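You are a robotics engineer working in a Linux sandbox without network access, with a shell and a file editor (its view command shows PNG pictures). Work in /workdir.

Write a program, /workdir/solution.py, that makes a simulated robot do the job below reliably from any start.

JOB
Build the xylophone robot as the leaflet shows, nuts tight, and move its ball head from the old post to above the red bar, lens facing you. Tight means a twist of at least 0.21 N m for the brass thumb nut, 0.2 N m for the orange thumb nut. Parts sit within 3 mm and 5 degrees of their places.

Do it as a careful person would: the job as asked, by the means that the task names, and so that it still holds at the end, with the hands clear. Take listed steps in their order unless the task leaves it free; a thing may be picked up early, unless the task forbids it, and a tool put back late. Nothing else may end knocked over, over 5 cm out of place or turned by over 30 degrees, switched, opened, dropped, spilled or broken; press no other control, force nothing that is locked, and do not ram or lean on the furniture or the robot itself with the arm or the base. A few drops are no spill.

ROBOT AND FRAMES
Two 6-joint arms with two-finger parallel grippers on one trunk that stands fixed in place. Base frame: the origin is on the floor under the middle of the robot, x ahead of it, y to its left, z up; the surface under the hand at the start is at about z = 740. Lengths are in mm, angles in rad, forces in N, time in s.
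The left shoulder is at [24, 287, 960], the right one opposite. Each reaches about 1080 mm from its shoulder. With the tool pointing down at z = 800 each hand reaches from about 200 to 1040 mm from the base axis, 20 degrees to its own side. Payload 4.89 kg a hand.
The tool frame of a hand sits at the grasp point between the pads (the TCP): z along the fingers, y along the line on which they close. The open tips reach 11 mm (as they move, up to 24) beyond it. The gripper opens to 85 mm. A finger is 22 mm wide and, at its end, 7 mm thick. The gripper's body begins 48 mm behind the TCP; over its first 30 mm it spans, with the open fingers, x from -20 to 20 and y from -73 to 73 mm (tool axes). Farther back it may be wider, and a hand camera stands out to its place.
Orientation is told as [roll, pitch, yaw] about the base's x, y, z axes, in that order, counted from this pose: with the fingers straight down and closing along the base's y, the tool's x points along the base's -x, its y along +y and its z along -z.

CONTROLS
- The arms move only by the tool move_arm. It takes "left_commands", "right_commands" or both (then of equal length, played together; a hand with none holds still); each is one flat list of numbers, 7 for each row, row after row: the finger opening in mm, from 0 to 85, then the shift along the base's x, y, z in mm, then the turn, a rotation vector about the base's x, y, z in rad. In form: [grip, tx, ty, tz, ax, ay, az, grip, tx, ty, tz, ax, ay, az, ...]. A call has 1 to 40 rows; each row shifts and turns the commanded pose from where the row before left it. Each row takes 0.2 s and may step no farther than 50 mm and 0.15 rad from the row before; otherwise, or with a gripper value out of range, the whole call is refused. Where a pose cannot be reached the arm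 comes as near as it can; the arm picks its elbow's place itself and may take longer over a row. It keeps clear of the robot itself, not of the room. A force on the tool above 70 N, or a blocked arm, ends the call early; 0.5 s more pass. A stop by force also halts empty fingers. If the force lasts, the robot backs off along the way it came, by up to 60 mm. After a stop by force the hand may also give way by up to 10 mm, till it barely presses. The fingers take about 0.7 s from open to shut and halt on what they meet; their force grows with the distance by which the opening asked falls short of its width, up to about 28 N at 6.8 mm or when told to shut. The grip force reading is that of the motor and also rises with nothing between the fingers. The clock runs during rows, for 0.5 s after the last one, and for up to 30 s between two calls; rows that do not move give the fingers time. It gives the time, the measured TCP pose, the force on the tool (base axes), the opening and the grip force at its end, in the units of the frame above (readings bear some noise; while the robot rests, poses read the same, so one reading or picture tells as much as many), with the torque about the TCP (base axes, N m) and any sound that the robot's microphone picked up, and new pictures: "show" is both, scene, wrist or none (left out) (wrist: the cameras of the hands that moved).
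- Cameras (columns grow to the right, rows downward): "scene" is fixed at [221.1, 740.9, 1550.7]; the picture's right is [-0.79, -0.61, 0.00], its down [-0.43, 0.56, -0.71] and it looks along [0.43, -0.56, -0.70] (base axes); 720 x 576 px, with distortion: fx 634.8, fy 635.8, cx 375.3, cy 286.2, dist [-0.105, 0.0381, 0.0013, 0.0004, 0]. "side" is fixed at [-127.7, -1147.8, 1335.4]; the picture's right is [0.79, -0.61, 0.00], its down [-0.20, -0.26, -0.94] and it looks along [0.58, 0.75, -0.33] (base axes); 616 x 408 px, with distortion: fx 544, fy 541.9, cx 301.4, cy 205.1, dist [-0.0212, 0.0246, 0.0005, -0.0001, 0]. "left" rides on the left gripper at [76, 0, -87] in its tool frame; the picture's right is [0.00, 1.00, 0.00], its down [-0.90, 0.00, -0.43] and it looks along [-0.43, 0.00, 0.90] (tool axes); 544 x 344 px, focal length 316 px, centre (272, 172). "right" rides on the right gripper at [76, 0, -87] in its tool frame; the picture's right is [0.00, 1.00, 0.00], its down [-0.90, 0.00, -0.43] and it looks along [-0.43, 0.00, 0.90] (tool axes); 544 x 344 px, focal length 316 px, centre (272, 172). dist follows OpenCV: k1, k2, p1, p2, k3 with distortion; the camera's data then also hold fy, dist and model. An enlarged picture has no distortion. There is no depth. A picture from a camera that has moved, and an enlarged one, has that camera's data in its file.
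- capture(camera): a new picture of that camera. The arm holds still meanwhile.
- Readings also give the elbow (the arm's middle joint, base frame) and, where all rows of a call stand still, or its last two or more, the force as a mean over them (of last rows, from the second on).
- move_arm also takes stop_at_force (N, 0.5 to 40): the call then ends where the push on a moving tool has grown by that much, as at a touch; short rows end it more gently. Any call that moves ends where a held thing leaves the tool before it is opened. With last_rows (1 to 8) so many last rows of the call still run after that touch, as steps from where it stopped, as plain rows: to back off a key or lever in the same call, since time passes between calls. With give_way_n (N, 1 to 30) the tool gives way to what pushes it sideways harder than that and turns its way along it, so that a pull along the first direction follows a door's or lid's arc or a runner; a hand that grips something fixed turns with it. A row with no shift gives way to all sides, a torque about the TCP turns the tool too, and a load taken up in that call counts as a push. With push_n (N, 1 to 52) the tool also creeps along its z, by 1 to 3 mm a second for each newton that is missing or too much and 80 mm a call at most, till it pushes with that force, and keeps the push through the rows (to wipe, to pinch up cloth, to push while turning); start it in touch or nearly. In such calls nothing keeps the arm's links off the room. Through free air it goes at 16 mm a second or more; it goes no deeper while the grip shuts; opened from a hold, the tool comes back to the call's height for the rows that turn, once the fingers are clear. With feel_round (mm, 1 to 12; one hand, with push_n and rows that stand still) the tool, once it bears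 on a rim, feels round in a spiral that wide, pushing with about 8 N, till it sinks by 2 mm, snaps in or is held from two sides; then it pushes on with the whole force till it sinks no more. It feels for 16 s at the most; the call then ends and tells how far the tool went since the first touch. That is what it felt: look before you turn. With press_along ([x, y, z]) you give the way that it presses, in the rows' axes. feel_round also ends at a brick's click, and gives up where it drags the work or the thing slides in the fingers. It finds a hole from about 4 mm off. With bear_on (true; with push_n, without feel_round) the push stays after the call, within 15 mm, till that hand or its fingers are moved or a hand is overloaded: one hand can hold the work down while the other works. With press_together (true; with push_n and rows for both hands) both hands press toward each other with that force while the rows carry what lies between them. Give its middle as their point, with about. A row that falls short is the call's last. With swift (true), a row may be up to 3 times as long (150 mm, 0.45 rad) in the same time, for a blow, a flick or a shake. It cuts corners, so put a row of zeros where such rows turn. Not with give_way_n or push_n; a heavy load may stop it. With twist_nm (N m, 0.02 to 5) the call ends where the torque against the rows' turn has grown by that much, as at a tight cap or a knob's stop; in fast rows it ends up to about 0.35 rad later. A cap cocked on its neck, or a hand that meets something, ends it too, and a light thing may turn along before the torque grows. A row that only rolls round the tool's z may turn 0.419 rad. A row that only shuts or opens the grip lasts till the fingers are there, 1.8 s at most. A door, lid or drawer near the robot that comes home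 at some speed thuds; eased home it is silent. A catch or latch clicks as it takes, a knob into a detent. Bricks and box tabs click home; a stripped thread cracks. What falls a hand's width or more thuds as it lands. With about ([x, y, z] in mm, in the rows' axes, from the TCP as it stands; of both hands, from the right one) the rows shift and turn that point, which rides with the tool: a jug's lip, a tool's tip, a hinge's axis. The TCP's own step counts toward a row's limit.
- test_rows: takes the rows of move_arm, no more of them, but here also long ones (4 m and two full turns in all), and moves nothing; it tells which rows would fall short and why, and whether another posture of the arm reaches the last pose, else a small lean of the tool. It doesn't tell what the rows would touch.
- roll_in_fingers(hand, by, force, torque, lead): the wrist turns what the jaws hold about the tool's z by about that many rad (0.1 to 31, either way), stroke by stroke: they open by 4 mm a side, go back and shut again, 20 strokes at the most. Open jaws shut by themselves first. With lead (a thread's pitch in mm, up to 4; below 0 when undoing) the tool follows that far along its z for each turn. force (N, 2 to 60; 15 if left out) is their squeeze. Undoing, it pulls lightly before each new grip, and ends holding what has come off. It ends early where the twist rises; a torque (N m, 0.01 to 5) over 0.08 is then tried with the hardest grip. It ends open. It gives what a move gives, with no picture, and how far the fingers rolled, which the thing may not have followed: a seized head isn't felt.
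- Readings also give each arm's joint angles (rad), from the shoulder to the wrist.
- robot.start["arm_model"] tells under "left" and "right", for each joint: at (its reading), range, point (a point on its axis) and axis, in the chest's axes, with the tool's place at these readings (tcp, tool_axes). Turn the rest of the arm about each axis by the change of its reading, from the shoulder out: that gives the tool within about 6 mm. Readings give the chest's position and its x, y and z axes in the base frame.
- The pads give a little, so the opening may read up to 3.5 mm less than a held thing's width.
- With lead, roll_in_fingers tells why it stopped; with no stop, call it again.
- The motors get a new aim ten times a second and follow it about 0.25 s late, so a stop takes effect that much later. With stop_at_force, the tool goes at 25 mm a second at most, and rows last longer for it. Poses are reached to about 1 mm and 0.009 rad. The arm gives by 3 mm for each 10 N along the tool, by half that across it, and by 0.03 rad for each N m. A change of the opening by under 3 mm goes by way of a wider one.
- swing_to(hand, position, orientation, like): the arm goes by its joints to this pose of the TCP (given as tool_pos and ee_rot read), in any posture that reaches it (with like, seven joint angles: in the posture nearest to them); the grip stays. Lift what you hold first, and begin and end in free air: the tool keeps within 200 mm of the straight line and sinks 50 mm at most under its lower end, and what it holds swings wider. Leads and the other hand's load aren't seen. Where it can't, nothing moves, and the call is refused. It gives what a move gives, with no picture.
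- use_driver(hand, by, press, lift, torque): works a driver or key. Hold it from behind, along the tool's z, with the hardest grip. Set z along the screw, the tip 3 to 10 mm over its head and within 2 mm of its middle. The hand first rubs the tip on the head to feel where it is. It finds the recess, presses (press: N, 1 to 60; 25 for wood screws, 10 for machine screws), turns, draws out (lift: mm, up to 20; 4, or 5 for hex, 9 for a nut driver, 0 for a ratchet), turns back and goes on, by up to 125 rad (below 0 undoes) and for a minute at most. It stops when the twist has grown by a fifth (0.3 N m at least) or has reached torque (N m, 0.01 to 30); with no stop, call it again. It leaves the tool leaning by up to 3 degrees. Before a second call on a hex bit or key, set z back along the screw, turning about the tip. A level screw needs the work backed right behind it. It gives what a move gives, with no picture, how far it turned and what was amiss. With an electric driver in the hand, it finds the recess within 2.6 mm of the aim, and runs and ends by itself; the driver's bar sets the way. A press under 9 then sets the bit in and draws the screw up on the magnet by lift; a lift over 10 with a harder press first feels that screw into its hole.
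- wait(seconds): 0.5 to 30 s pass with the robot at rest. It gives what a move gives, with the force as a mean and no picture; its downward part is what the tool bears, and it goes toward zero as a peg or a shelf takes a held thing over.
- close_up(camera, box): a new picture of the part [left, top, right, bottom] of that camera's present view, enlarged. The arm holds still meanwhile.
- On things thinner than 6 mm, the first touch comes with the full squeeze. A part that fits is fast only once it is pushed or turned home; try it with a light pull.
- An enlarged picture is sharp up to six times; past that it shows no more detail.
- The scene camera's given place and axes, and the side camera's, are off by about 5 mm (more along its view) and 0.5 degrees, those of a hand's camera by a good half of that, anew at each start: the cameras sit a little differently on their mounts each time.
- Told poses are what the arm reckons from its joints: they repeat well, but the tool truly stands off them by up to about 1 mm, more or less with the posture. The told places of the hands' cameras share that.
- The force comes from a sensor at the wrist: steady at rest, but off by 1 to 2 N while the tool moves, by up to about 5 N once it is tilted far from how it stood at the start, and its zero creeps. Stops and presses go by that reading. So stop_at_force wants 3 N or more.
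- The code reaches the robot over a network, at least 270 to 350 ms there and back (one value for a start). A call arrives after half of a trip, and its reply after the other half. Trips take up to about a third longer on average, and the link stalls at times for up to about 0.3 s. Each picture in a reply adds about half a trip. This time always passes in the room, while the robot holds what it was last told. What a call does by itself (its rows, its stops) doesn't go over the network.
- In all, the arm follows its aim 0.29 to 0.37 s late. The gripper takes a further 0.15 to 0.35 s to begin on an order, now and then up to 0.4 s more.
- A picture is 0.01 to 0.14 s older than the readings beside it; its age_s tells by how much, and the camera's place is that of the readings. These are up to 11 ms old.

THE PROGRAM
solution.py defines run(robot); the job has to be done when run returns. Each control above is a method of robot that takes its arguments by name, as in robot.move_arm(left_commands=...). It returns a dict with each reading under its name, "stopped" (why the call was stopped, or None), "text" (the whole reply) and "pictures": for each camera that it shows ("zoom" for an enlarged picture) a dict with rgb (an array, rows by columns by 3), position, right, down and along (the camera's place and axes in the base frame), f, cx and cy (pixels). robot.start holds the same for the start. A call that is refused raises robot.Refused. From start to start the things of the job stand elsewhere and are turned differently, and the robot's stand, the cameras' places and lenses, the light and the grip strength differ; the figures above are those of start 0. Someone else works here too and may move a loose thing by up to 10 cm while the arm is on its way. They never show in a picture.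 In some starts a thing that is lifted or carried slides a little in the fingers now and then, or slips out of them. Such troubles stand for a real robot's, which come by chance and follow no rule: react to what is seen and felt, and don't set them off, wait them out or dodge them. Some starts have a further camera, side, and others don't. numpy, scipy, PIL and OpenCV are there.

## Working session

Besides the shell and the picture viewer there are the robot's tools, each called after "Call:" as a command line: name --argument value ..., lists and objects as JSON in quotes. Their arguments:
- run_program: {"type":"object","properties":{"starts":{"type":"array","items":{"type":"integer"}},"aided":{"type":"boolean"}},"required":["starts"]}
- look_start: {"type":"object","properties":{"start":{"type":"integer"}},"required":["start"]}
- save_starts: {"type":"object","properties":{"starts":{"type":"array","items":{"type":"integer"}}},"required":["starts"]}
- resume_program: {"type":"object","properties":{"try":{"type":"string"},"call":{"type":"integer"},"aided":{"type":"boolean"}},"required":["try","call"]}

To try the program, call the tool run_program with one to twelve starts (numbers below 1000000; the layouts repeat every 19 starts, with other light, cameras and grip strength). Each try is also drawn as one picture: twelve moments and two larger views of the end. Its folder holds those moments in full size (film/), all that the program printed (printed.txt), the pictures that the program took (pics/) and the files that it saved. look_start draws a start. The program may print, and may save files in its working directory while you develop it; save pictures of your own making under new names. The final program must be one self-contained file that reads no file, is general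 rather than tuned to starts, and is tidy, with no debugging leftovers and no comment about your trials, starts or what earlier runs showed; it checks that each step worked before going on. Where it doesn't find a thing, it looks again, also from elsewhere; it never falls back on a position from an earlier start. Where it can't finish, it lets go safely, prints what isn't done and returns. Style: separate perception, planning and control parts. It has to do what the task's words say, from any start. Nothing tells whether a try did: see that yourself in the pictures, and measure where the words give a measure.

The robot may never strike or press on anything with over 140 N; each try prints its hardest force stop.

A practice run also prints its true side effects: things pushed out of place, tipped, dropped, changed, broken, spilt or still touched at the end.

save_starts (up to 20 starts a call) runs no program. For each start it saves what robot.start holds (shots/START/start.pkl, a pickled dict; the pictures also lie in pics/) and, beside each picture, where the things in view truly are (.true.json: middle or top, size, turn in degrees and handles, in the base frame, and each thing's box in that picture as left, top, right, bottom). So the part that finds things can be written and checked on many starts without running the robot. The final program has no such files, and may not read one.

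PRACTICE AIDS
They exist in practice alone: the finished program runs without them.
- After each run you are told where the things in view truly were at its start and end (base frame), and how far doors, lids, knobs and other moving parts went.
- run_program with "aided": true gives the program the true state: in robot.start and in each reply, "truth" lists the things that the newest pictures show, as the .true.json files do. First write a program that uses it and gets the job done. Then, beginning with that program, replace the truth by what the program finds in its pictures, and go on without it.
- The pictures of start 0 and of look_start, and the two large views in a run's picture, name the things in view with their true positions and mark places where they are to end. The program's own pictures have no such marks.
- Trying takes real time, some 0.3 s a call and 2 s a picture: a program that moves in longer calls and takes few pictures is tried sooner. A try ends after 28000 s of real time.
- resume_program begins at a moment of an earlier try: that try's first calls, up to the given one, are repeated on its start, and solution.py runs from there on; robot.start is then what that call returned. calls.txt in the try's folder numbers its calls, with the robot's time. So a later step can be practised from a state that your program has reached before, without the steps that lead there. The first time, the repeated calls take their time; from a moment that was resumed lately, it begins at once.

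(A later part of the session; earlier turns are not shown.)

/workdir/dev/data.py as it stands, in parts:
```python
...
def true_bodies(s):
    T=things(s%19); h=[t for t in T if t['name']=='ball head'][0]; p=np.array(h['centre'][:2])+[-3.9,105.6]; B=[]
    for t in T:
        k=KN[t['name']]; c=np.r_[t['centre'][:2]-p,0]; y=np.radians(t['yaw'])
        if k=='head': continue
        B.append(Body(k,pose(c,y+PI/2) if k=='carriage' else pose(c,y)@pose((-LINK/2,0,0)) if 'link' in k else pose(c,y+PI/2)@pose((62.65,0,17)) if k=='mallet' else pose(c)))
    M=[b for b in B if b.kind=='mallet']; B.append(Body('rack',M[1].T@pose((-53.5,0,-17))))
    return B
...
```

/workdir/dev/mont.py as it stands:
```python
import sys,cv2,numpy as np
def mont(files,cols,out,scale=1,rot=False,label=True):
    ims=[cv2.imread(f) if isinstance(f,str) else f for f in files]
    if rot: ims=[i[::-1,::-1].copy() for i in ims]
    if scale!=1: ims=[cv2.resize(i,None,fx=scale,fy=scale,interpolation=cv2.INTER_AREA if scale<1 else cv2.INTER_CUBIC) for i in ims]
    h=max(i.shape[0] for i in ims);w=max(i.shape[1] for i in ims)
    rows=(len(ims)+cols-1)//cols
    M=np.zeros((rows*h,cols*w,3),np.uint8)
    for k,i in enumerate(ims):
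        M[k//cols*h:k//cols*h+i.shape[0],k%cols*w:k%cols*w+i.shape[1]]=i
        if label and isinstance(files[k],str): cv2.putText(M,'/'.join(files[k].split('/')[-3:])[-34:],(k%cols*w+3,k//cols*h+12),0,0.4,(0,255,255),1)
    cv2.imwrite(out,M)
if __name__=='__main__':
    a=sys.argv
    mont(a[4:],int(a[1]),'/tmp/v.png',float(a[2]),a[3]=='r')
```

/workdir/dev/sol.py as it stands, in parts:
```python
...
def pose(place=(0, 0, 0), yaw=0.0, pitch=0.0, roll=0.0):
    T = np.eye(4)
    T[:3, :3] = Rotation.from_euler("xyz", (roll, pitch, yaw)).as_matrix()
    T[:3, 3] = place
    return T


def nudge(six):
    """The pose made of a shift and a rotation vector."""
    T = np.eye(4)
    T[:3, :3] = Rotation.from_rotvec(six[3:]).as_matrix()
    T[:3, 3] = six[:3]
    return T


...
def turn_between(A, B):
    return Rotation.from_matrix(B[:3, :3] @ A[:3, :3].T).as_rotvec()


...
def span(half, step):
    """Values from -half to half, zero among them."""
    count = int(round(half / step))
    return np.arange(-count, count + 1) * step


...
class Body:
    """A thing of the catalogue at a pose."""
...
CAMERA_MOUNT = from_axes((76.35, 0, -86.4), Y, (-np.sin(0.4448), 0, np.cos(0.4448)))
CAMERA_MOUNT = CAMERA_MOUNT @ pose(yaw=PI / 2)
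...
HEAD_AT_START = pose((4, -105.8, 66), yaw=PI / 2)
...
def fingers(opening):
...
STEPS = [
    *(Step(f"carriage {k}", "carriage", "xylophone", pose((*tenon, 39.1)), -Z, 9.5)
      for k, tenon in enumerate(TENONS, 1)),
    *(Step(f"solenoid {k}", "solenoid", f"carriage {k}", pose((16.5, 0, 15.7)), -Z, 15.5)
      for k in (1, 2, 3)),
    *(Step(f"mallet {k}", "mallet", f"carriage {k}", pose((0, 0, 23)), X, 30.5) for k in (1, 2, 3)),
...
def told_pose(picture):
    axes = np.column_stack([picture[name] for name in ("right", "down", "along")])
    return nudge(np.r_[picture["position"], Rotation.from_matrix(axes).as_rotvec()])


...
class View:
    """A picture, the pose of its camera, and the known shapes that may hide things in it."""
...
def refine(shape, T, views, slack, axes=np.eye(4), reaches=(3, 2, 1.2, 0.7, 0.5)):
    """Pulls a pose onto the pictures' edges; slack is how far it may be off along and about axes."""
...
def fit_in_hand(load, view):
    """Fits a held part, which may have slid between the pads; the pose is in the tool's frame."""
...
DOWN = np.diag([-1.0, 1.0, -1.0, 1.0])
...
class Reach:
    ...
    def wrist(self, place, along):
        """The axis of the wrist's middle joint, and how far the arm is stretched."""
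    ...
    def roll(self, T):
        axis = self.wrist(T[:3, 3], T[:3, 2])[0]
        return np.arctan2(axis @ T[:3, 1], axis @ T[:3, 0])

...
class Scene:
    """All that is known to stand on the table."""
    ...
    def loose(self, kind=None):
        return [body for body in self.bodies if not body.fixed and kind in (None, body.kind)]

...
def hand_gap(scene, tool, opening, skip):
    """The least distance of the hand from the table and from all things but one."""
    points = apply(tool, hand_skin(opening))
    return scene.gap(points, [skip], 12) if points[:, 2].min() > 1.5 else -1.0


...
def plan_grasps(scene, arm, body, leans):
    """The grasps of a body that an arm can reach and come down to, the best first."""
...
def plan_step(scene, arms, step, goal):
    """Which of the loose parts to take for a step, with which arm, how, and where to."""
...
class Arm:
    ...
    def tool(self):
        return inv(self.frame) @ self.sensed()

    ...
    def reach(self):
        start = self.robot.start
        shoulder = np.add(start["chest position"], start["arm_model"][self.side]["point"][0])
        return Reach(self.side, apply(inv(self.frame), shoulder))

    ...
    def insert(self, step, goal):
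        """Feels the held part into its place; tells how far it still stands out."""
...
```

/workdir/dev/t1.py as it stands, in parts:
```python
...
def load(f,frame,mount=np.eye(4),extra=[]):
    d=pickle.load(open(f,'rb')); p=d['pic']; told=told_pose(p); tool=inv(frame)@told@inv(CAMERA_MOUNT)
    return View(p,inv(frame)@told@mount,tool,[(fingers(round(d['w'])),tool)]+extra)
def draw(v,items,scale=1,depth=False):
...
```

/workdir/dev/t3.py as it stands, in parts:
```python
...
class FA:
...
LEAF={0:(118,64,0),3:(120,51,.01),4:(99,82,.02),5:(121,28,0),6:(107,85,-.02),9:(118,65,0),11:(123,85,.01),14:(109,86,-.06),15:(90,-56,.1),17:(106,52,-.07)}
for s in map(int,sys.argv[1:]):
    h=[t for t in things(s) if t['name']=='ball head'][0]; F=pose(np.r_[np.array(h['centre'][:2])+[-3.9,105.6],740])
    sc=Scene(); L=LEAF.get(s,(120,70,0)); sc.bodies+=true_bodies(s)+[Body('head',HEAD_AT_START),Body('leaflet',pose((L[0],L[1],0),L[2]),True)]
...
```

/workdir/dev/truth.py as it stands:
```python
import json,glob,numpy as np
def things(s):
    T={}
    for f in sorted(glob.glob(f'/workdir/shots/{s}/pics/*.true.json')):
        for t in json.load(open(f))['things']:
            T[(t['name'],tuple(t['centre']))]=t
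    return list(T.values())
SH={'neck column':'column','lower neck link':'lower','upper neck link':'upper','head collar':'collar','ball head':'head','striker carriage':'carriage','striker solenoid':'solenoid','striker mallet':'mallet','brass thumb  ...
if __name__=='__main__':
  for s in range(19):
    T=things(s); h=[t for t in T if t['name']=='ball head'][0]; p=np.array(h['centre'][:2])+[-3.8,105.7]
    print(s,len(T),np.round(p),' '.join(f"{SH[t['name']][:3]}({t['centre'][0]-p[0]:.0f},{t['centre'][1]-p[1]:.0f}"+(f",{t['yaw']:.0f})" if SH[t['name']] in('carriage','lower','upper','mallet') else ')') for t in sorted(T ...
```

View /tmp/v1.png

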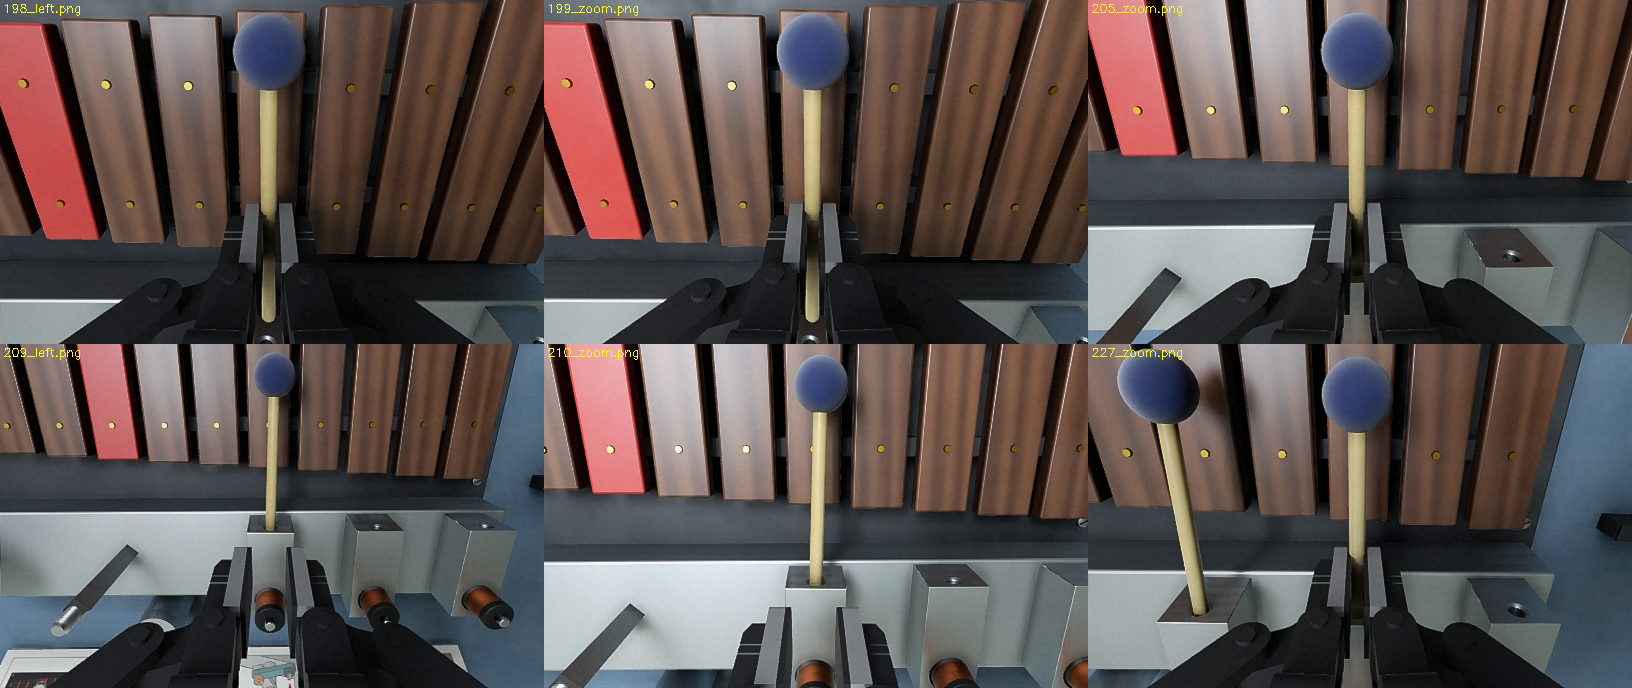

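View /tmp/v.png

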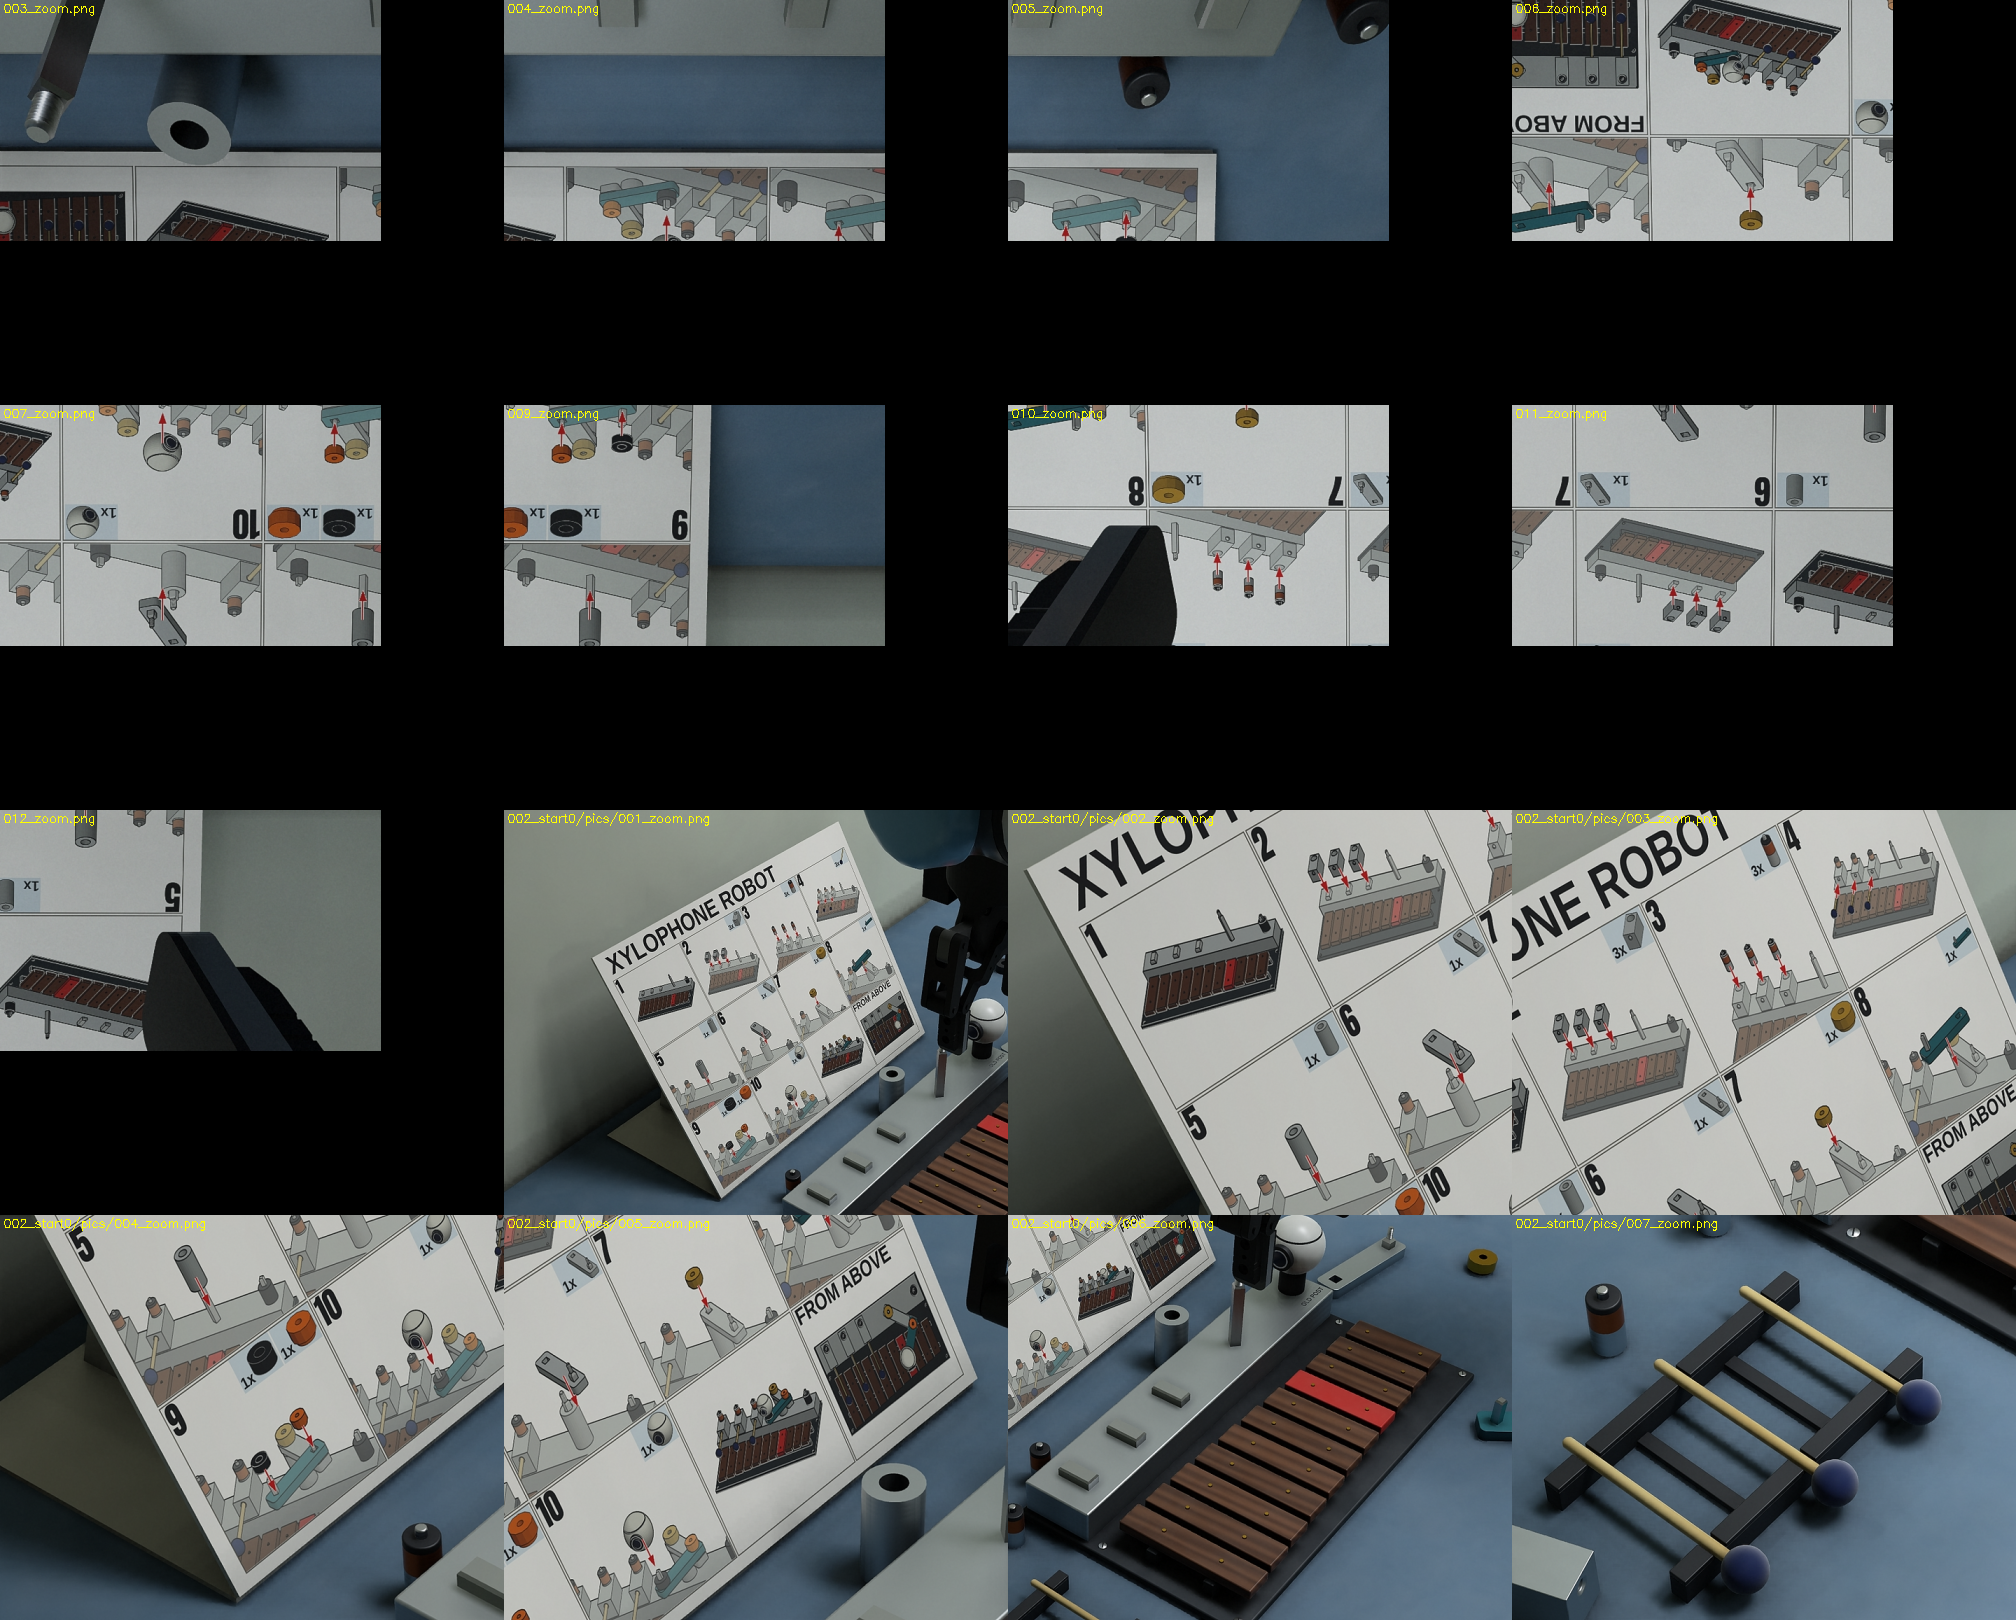

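```bash
cd /workdir; cat dev/t1.py; ls -la --time-style=full-iso runs/014_start0/film.png runs/015_start0/film.png runs/015_start0/solution.py; cat runs/015_start0/pics/199_zoom.json
```

```text
import sys,pickle,time; sys.path.insert(0,'dev')
from sol import *
from mont import mont
np.set_printoptions(suppress=True,linewidth=200)
def load(f,frame,mount=np.eye(4),extra=[]):
    d=pickle.load(open(f,'rb')); p=d['pic']; told=told_pose(p); tool=inv(frame)@told@inv(CAMERA_MOUNT)
    return View(p,inv(frame)@told@mount,tool,[(fingers(round(d['w'])),tool)]+extra)
def draw(v,items,scale=1,depth=False):
    im=v.rgb[:,:,::-1].copy()
    if depth:
        m=cv2.resize((v.depth<9000).astype(np.uint8),None,fx=2,fy=2,interpolation=cv2.INTER_NEAREST)>0; im[m]=im[m]//2+[0,0,100]
    im=cv2.resize(im,None,fx=scale,fy=scale,interpolation=cv2.INTER_CUBIC)
    for sh,T,*c in items:
        P,_=v.outline(sh,T,max(0.5,round(4*v.grain_size(apply(T,sh.middle))/scale,1)))
        for u in (v.project(apply(T,P))+.5)*scale-.5: cv2.circle(im,(int(round(u[0]*16)),int(round(u[1]*16))),10,c[0] if c else (0,255,0),-1,cv2.LINE_AA,4)
    return im
if __name__=='__main__':
  for s in range(19):
    d=pickle.load(open(f'shots/{s}/start.pkl','rb')); o=[]
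    for h in('left','right'):
        p=d['pictures'][h]; v=View(p,told_pose(p),None,[]); F=find_red_bar(v,740)
        o.append(None if F is None else np.round(np.r_[F[:2,3],np.degrees(np.arctan2(F[1,0],F[0,0]))],1))
    print(s,*o)
  F=pose((738,-113,740),0.01); out=[]
  for h in('left','right'):
    for k in ('a','full'):
        vs=[load(f'runs/007_start0/{h}{i}_{k}.pkl',F) for i in range(5)]
        t=time.time(); fr,m,sup=calibrate(vs,F,np.eye(4)); print(h,k,np.round(fr[:3,3],2),round(fr[1,0],4),np.round(m[:3,3],2),np.round(Rotation.from_matrix(m[:3,:3]).as_rotvec(),4),round(sup,2),round(time.time()-t,1))
        if k=='a': out+=[draw(v,[(SHAPES['xylophone'],np.eye(4))]) for v in vs[:3]]
  out+=[draw(load(f'runs/007_start0/gown{w}.pkl',F),[],depth=True) for w in(6,30,85)]
  mont(out,3,'/tmp/v.png',1.1)
-rw-r--r-- 1 agent agent 1244343 1970-01-01 00:00:00.000000000 +0000 runs/014_start0/film.png
-rw-r--r-- 1 agent agent 1201053 1970-01-01 00:00:00.000000000 +0000 runs/015_start0/film.png
-rw-r--r-- 1 agent agent   77783 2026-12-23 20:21:38.226879997 +0000 runs/015_start0/solution.py
{"position": [570.3, -17.6, 904.5], "right": [-0.0128, 0.9999, 0.0051], "down": [0.9063, 0.0095, 0.4224], "along": [0.4223, 0.01, -0.9063], "f": 316.2, "cx": 271.8, "cy": 171.8, "age_s": 0.099}
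```

```bash
cd /workdir; cat > dev/t4.py <<'EOF'
import sys,json; sys.path.insert(0,'dev')
from t1 import *
def pic(f):
    d=json.load(open(f+'.json')); d['rgb']=cv2.imread(f+'.png')[:,:,::-1].copy(); return d
M=nudge(np.r_[0.14,0.07,1.6,np.radians([-0.11,0.4,-0.19])])
out=[]
for n,z in ((199,16.79),(205,16.79),(219,17.66),(241,17.25)):
    p=pic(f'runs/015_start0/pics/{n}_zoom'); told=told_pose(p); tool=told@inv(CAMERA_MOUNT)
    v=View(p,told@M,tool,[(fingers(6),tool)])
    L=Body('mallet',pose((-47.8,0,z))@DOWN)
    slack = (1.5, 0.5, 1.5, 0.008, 0.04, 0.008)
    u=refine(L.shape,tool@L.T,[v],slack,tool,(2,1.2,.7,.5)); f=fit_in_hand(L,v)
    for r in (u._replace(T=inv(tool)@u.T),f): print(n,round(r.support,2),r.seen,np.round((r.T-L.T)[:3,3],1),np.round(np.degrees(turn_between(L.T,r.T)),1))
    out.append(draw(v,[(L.shape,u.T,(0,0,255)),(L.shape,tool@f.T)],2.5)[:,500:860])
mont(out,4,'/tmp/v.png',1)
EOF
python3 dev/t4.py
```

```text
199 0.79 189 [ 0.1 -0.2  0.1] [-0.  -0.3  0. ]
199 0.92 189 [ 0.1 -0.2  0.1] [-0.  -0.6  0. ]
205 0.77 200 [ 0.1 -0.1 -0.9] [ 0.  -1.1 -0.1]
205 0.83 194 [-0.6  0.1 12.4] [-0.   3.  -0.4]
219 0.84 205 [-0.2 -0.3  0.1] [-0.   0.   0.1]
219 0.92 208 [-0.1 -0.2  0.1] [ 0.  -0.9 -0. ]
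241 0.73 190 [-0.1 -0.2 -0. ] [-0.   0.1  0. ]
241 0.73 190 [-0.1 -0.2 -0. ] [-0.   0.1  0. ]
```

View /tmp/v.png

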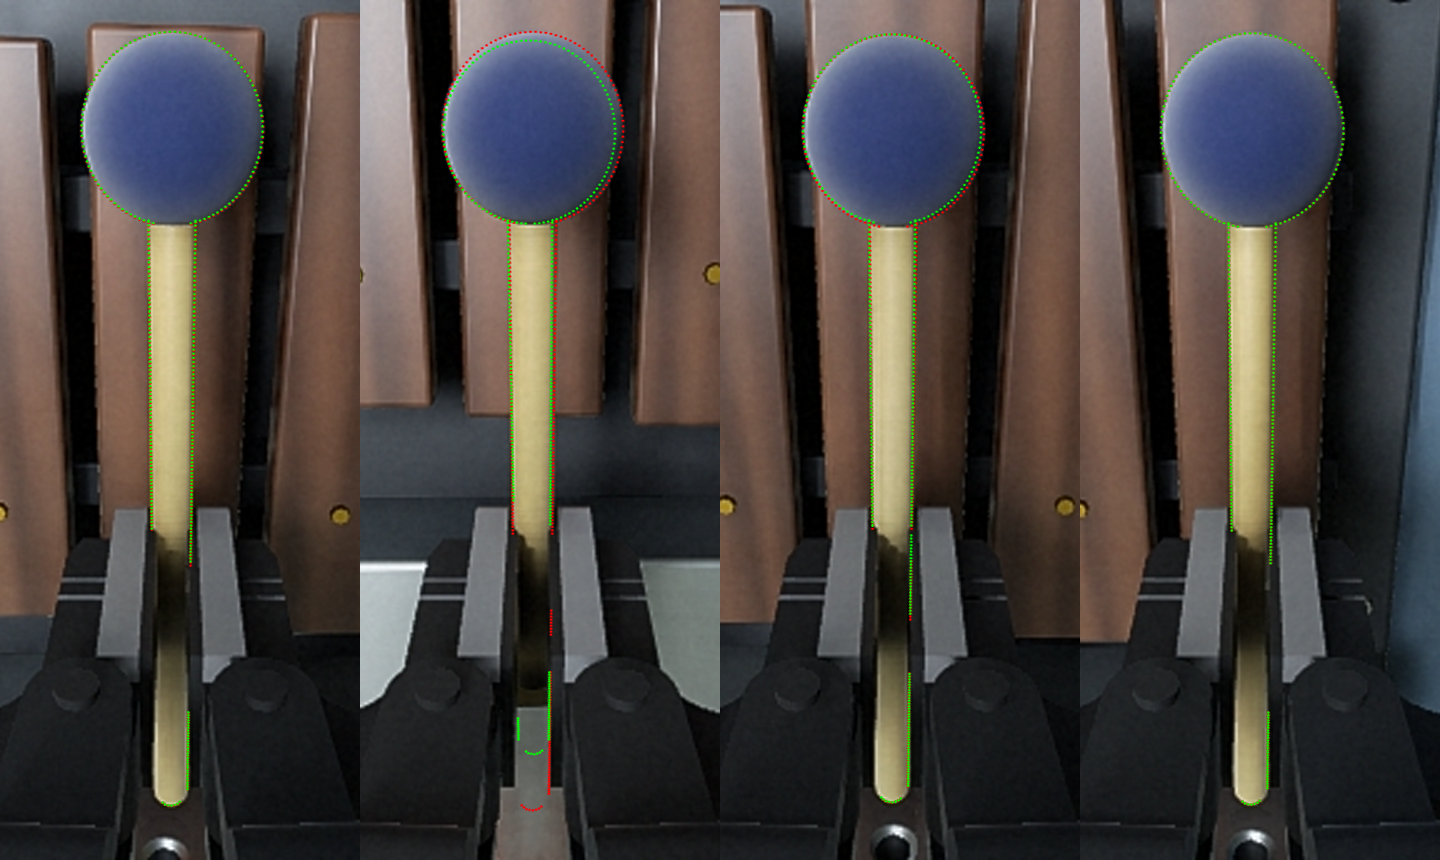

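```bash
cd /workdir; python3 dev/truth.py; cat > dev/t5.py <<'EOF'
import sys; sys.argv=sys.argv[:1]; sys.path.insert(0,'dev')
from t3 import *
def setup(s,upto):
    h=[t for t in things(s) if t['name']=='ball head'][0]; F=pose(np.r_[np.array(h['centre'][:2])+[-3.9,105.6],740])
    sc=Scene(); L=LEAF.get(s,(120,70,0)); sc.bodies+=true_bodies(s)+[Body('head',HEAD_AT_START),Body('leaflet',pose((L[0],L[1],0),L[2]),True)]
    arms=[FA('left',F),FA('right',F)]; built={'xylophone':sc.bodies[0]}
    for st in STEPS:
        if st.name==upto: return sc,arms,built,st
        for k in range(3):
            p=plan_step(sc,arms,st,built[st.parent].T@st.place)
            sc.bodies.remove(p.body); b=Body(st.kind,p.goal,p.is_final); sc.bodies.append(b)
            if p.is_final: built[st.name]=b; break
if __name__=='__main__':
  for s,n in ((10,'carriage 3'),(17,'solenoid 3'),(14,'collar')):
    sc,arms,built,st=setup(s,n); print(s,n)
    for b in sc.loose(st.kind):
        print(np.round(b.middle),round(np.degrees(np.arctan2(b.T[1,0],b.T[0,0]))))
        for a in arms:
            g=plan_grasps(sc,a,b,[0.]); g2=plan_grasps(sc,a,b,span(.6,.15)); goal=built[st.parent].T@st.place
            print(a.side,len(g),len(g2),[(round(x.cost),round(a.reach.roll(goal@inv(b.T)@x.tool),1),round(a.reach.wrist((goal@inv(b.T)@x.tool)[:3,3],-Z)[1]),round(hand_gap(sc,goal@inv(b.T)@x.tool,int(x.width+8),b),1)) for x in g[:6]])
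EOF
OMP_NUM_THREADS=1 python3 dev/t5.py
```

```text
0 16 [ 736. -115.] bra(-109,-305) col(118,-362) low(-12,-225,-100) col(60,15) ora(-37,-394) car(149,559,137) car(-369,430,115) car(-58,518,-73) mal(-89,330,-92) mal(-87,392,-92) mal(-84,454,-92) sol(55,218) sol(24,289) sol(13,384) upp(-268,-104,35)
1 16 [786. -65.] bra(-76,-197) col(-13,-226) low(181,-207,-139) col(-155,-297) ora(-154,-244) car(191,447,110) car(82,438,-172) car(49,556,102) mal(-130,362,-99) mal(-121,423,-99) mal(-112,485,-99) sol(-243,259) sol(-288,370) sol(7,304) upp(-102,-451,-156)
2 16 [736.  35.] bra(15,-198) col(189,-350) low(-254,92,116) col(-217,-257) ora(-261,-35) car(131,530,21) car(8,499,-99) car(-284,454,85) mal(-187,338,-109) mal(-167,397,-109) mal(-147,455,-109) sol(-55,453) sol(67,68) sol(43,375) upp(-8,-423,-159)
3 16 [ 736. -115.] bra(-158,-415) col(79,-68) low(-337,-28,-57) col(207,-322) ora(110,-221) car(-135,525,136) car(-50,551,-160) car(136,380,129) mal(-160,306,-99) mal(-150,367,-99) mal(-139,428,-99) sol(76,69) sol(103,516) sol(-12,378) upp(-67,-407,-83)
4 16 [786. -65.] bra(215,-306) col(116,-331) low(-58,-316,0) col(-2,-196) ora(-289,-180) car(60,289,-174) car(69,412,-88) car(-33,450,-174) mal(-206,300,-78) mal(-218,361,-78) mal(-231,422,-78) sol(52,218) sol(-195,498) sol(-85,499) upp(-27,-259,-175)
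5 16 [786. -15.] bra(69,-143) col(-112,-306) low(-19,-216,-38) col(58,58) ora(-165,-339) car(135,333,85) car(123,423,-96) car(-30,548,-21) mal(-175,316,-97) mal(-167,378,-97) mal(-160,439,-97) sol(-280,73) sol(-196,238) sol(-23,303) upp(-6,-360,-132)
6 16 [786.  35.] bra(-120,-192) col(160,-416) low(81,-227,-175) col(55,11) ora(-55,-400) car(-320,172,-70) car(-22,353,-9) car(-315,375,95) mal(-130,308,-92) mal(-128,370,-92) mal(-125,432,-92) sol(-230,239) sol(161,412) sol(-326,299) upp(-237,-289,99)
7 16 [736. -65.] bra(108,-139) col(-32,-157) low(-330,14,168) col(-1,-370) ora(-362,-49) car(-250,526,-140) car(25,423,-67) car(-357,306,-25) mal(-210,327,-84) mal(-216,389,-84) mal(-222,451,-84) sol(-327,132) sol(15,368) sol(63,136) upp(-163,-252,88)
8 16 [ 786. -165.] bra(-146,-383) col(-121,-225) low(100,-378,-33) col(-204,-56) ora(-329,-49) car(-44,506,4) car(86,556,17) car(116,361,81) mal(-109,300,-93) mal(-106,362,-93) mal(-103,424,-93) sol(-281,237) sol(11,551) sol(-192,473) upp(-71,-284,-176)
9 16 [786. -65.] bra(62,-327) col(82,-118) low(22,-231,79) col(-159,-340) ora(85,-249) car(26,336,9) car(228,436,108) car(-292,208,-129) mal(-149,343,-109) mal(-128,401,-109) mal(-108,460,-109) sol(83,111) sol(-7,461) sol(-11,424) upp(-81,-266,-89)
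10 16 [736. -15.] bra(-120,-458) col(-39,-360) low(-241,-173,-75) col(70,-305) ora(-103,-207) car(54,340,62) car(-36,547,-56) car(-339,490,-41) mal(-139,347,-110) mal(-117,405,-110) mal(-96,463,-110) sol(-227,230) sol(207,315) sol(90,396) upp(-4,-196,-140)
11 16 [ 736. -115.] bra(2,-197) col(103,-162) low(65,-447,-54) col(79,-27) ora(-119,-440) car(55,540,-150) car(48,296,0) car(-152,532,168) mal(-82,332,-91) mal(-81,394,-91) mal(-80,456,-91) sol(69,209) sol(-11,512) sol(-213,401) upp(-27,-308,-48)
12 16 [ 736. -115.] bra(147,-233) col(-107,-299) low(-56,-219,-171) col(55,-180) ora(65,-432) car(-20,603,-15) car(-19,376,47) car(-152,591,3) mal(-215,328,-88) mal(-217,390,-88) mal(-219,452,-88) sol(134,508) sol(80,494) sol(-301,170) upp(-210,-196,-46)
13 16 [736. -15.] bra(29,-196) col(-9,-448) low(-226,-240,-110) col(-150,-229) ora(148,-200) car(246,448,-153) car(-370,228,75) car(1,457,62) mal(-134,341,-92) mal(-132,402,-92) mal(-129,464,-92) sol(-4,401) sol(-255,286) sol(-79,599) upp(-21,-347,-24)
14 16 [736. -15.] bra(-12,-157) col(55,-77) low(-193,-185,5) col(-70,-220) ora(-287,-11) car(60,36,-168) car(-125,516,-82) car(14,339,167) mal(-103,313,-79) mal(-114,374,-79) mal(-126,434,-79) sol(33,476) sol(-273,309) sol(62,307) upp(126,-348,94)
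15 16 [786.  85.] bra(25,-456) col(-119,-226) low(-327,-59,131) col(-114,-335) ora(158,-340) car(-293,176,140) car(-83,528,101) car(120,479,-119) mal(-266,280,-95) mal(-261,342,-95) mal(-256,404,-95) sol(-270,548) sol(43,297) sol(-104,315) upp(-223,-133,98)
16 16 [736. -15.] bra(43,-311) col(-158,-339) low(-15,-204,20) col(230,-290) ora(-330,-210) car(60,407,-119) car(-306,421,64) car(-129,532,-48) mal(-99,327,-71) mal(-120,386,-71) mal(-140,444,-71) sol(-203,98) sol(-26,572) sol(62,122) upp(-212,-114,-101)
17 16 [836. -15.] bra(113,-371) col(20,-235) low(-82,-240,111) col(25,-297) ora(21,-370) car(61,313,-102) car(-84,524,-95) car(204,377,159) mal(-260,298,-104) mal(-245,359,-104) mal(-230,419,-104) sol(136,302) sol(-61,366) sol(50,195) upp(141,-237,-12)
18 16 [ 736. -115.] bra(-138,-257) col(78,-169) low(-16,-243,56) col(173,-291) ora(-211,-86) car(1,300,9) car(-81,532,-28) car(76,398,166) mal(-127,307,-78) mal(-141,367,-78) mal(-154,428,-78) sol(-305,422) sol(121,325) sol(11,392) upp(-272,-205,123)
10 carriage 3
[-339.  490.   16.] 49
left 0 50 []
right 0 36 []
17 solenoid 3
[ 50. 195.  20.] 0
left 0 0 []
right 0 0 []
14 collar
[ 55. -77.   6.] 0
left 0 0 []
right 0 9 []
```

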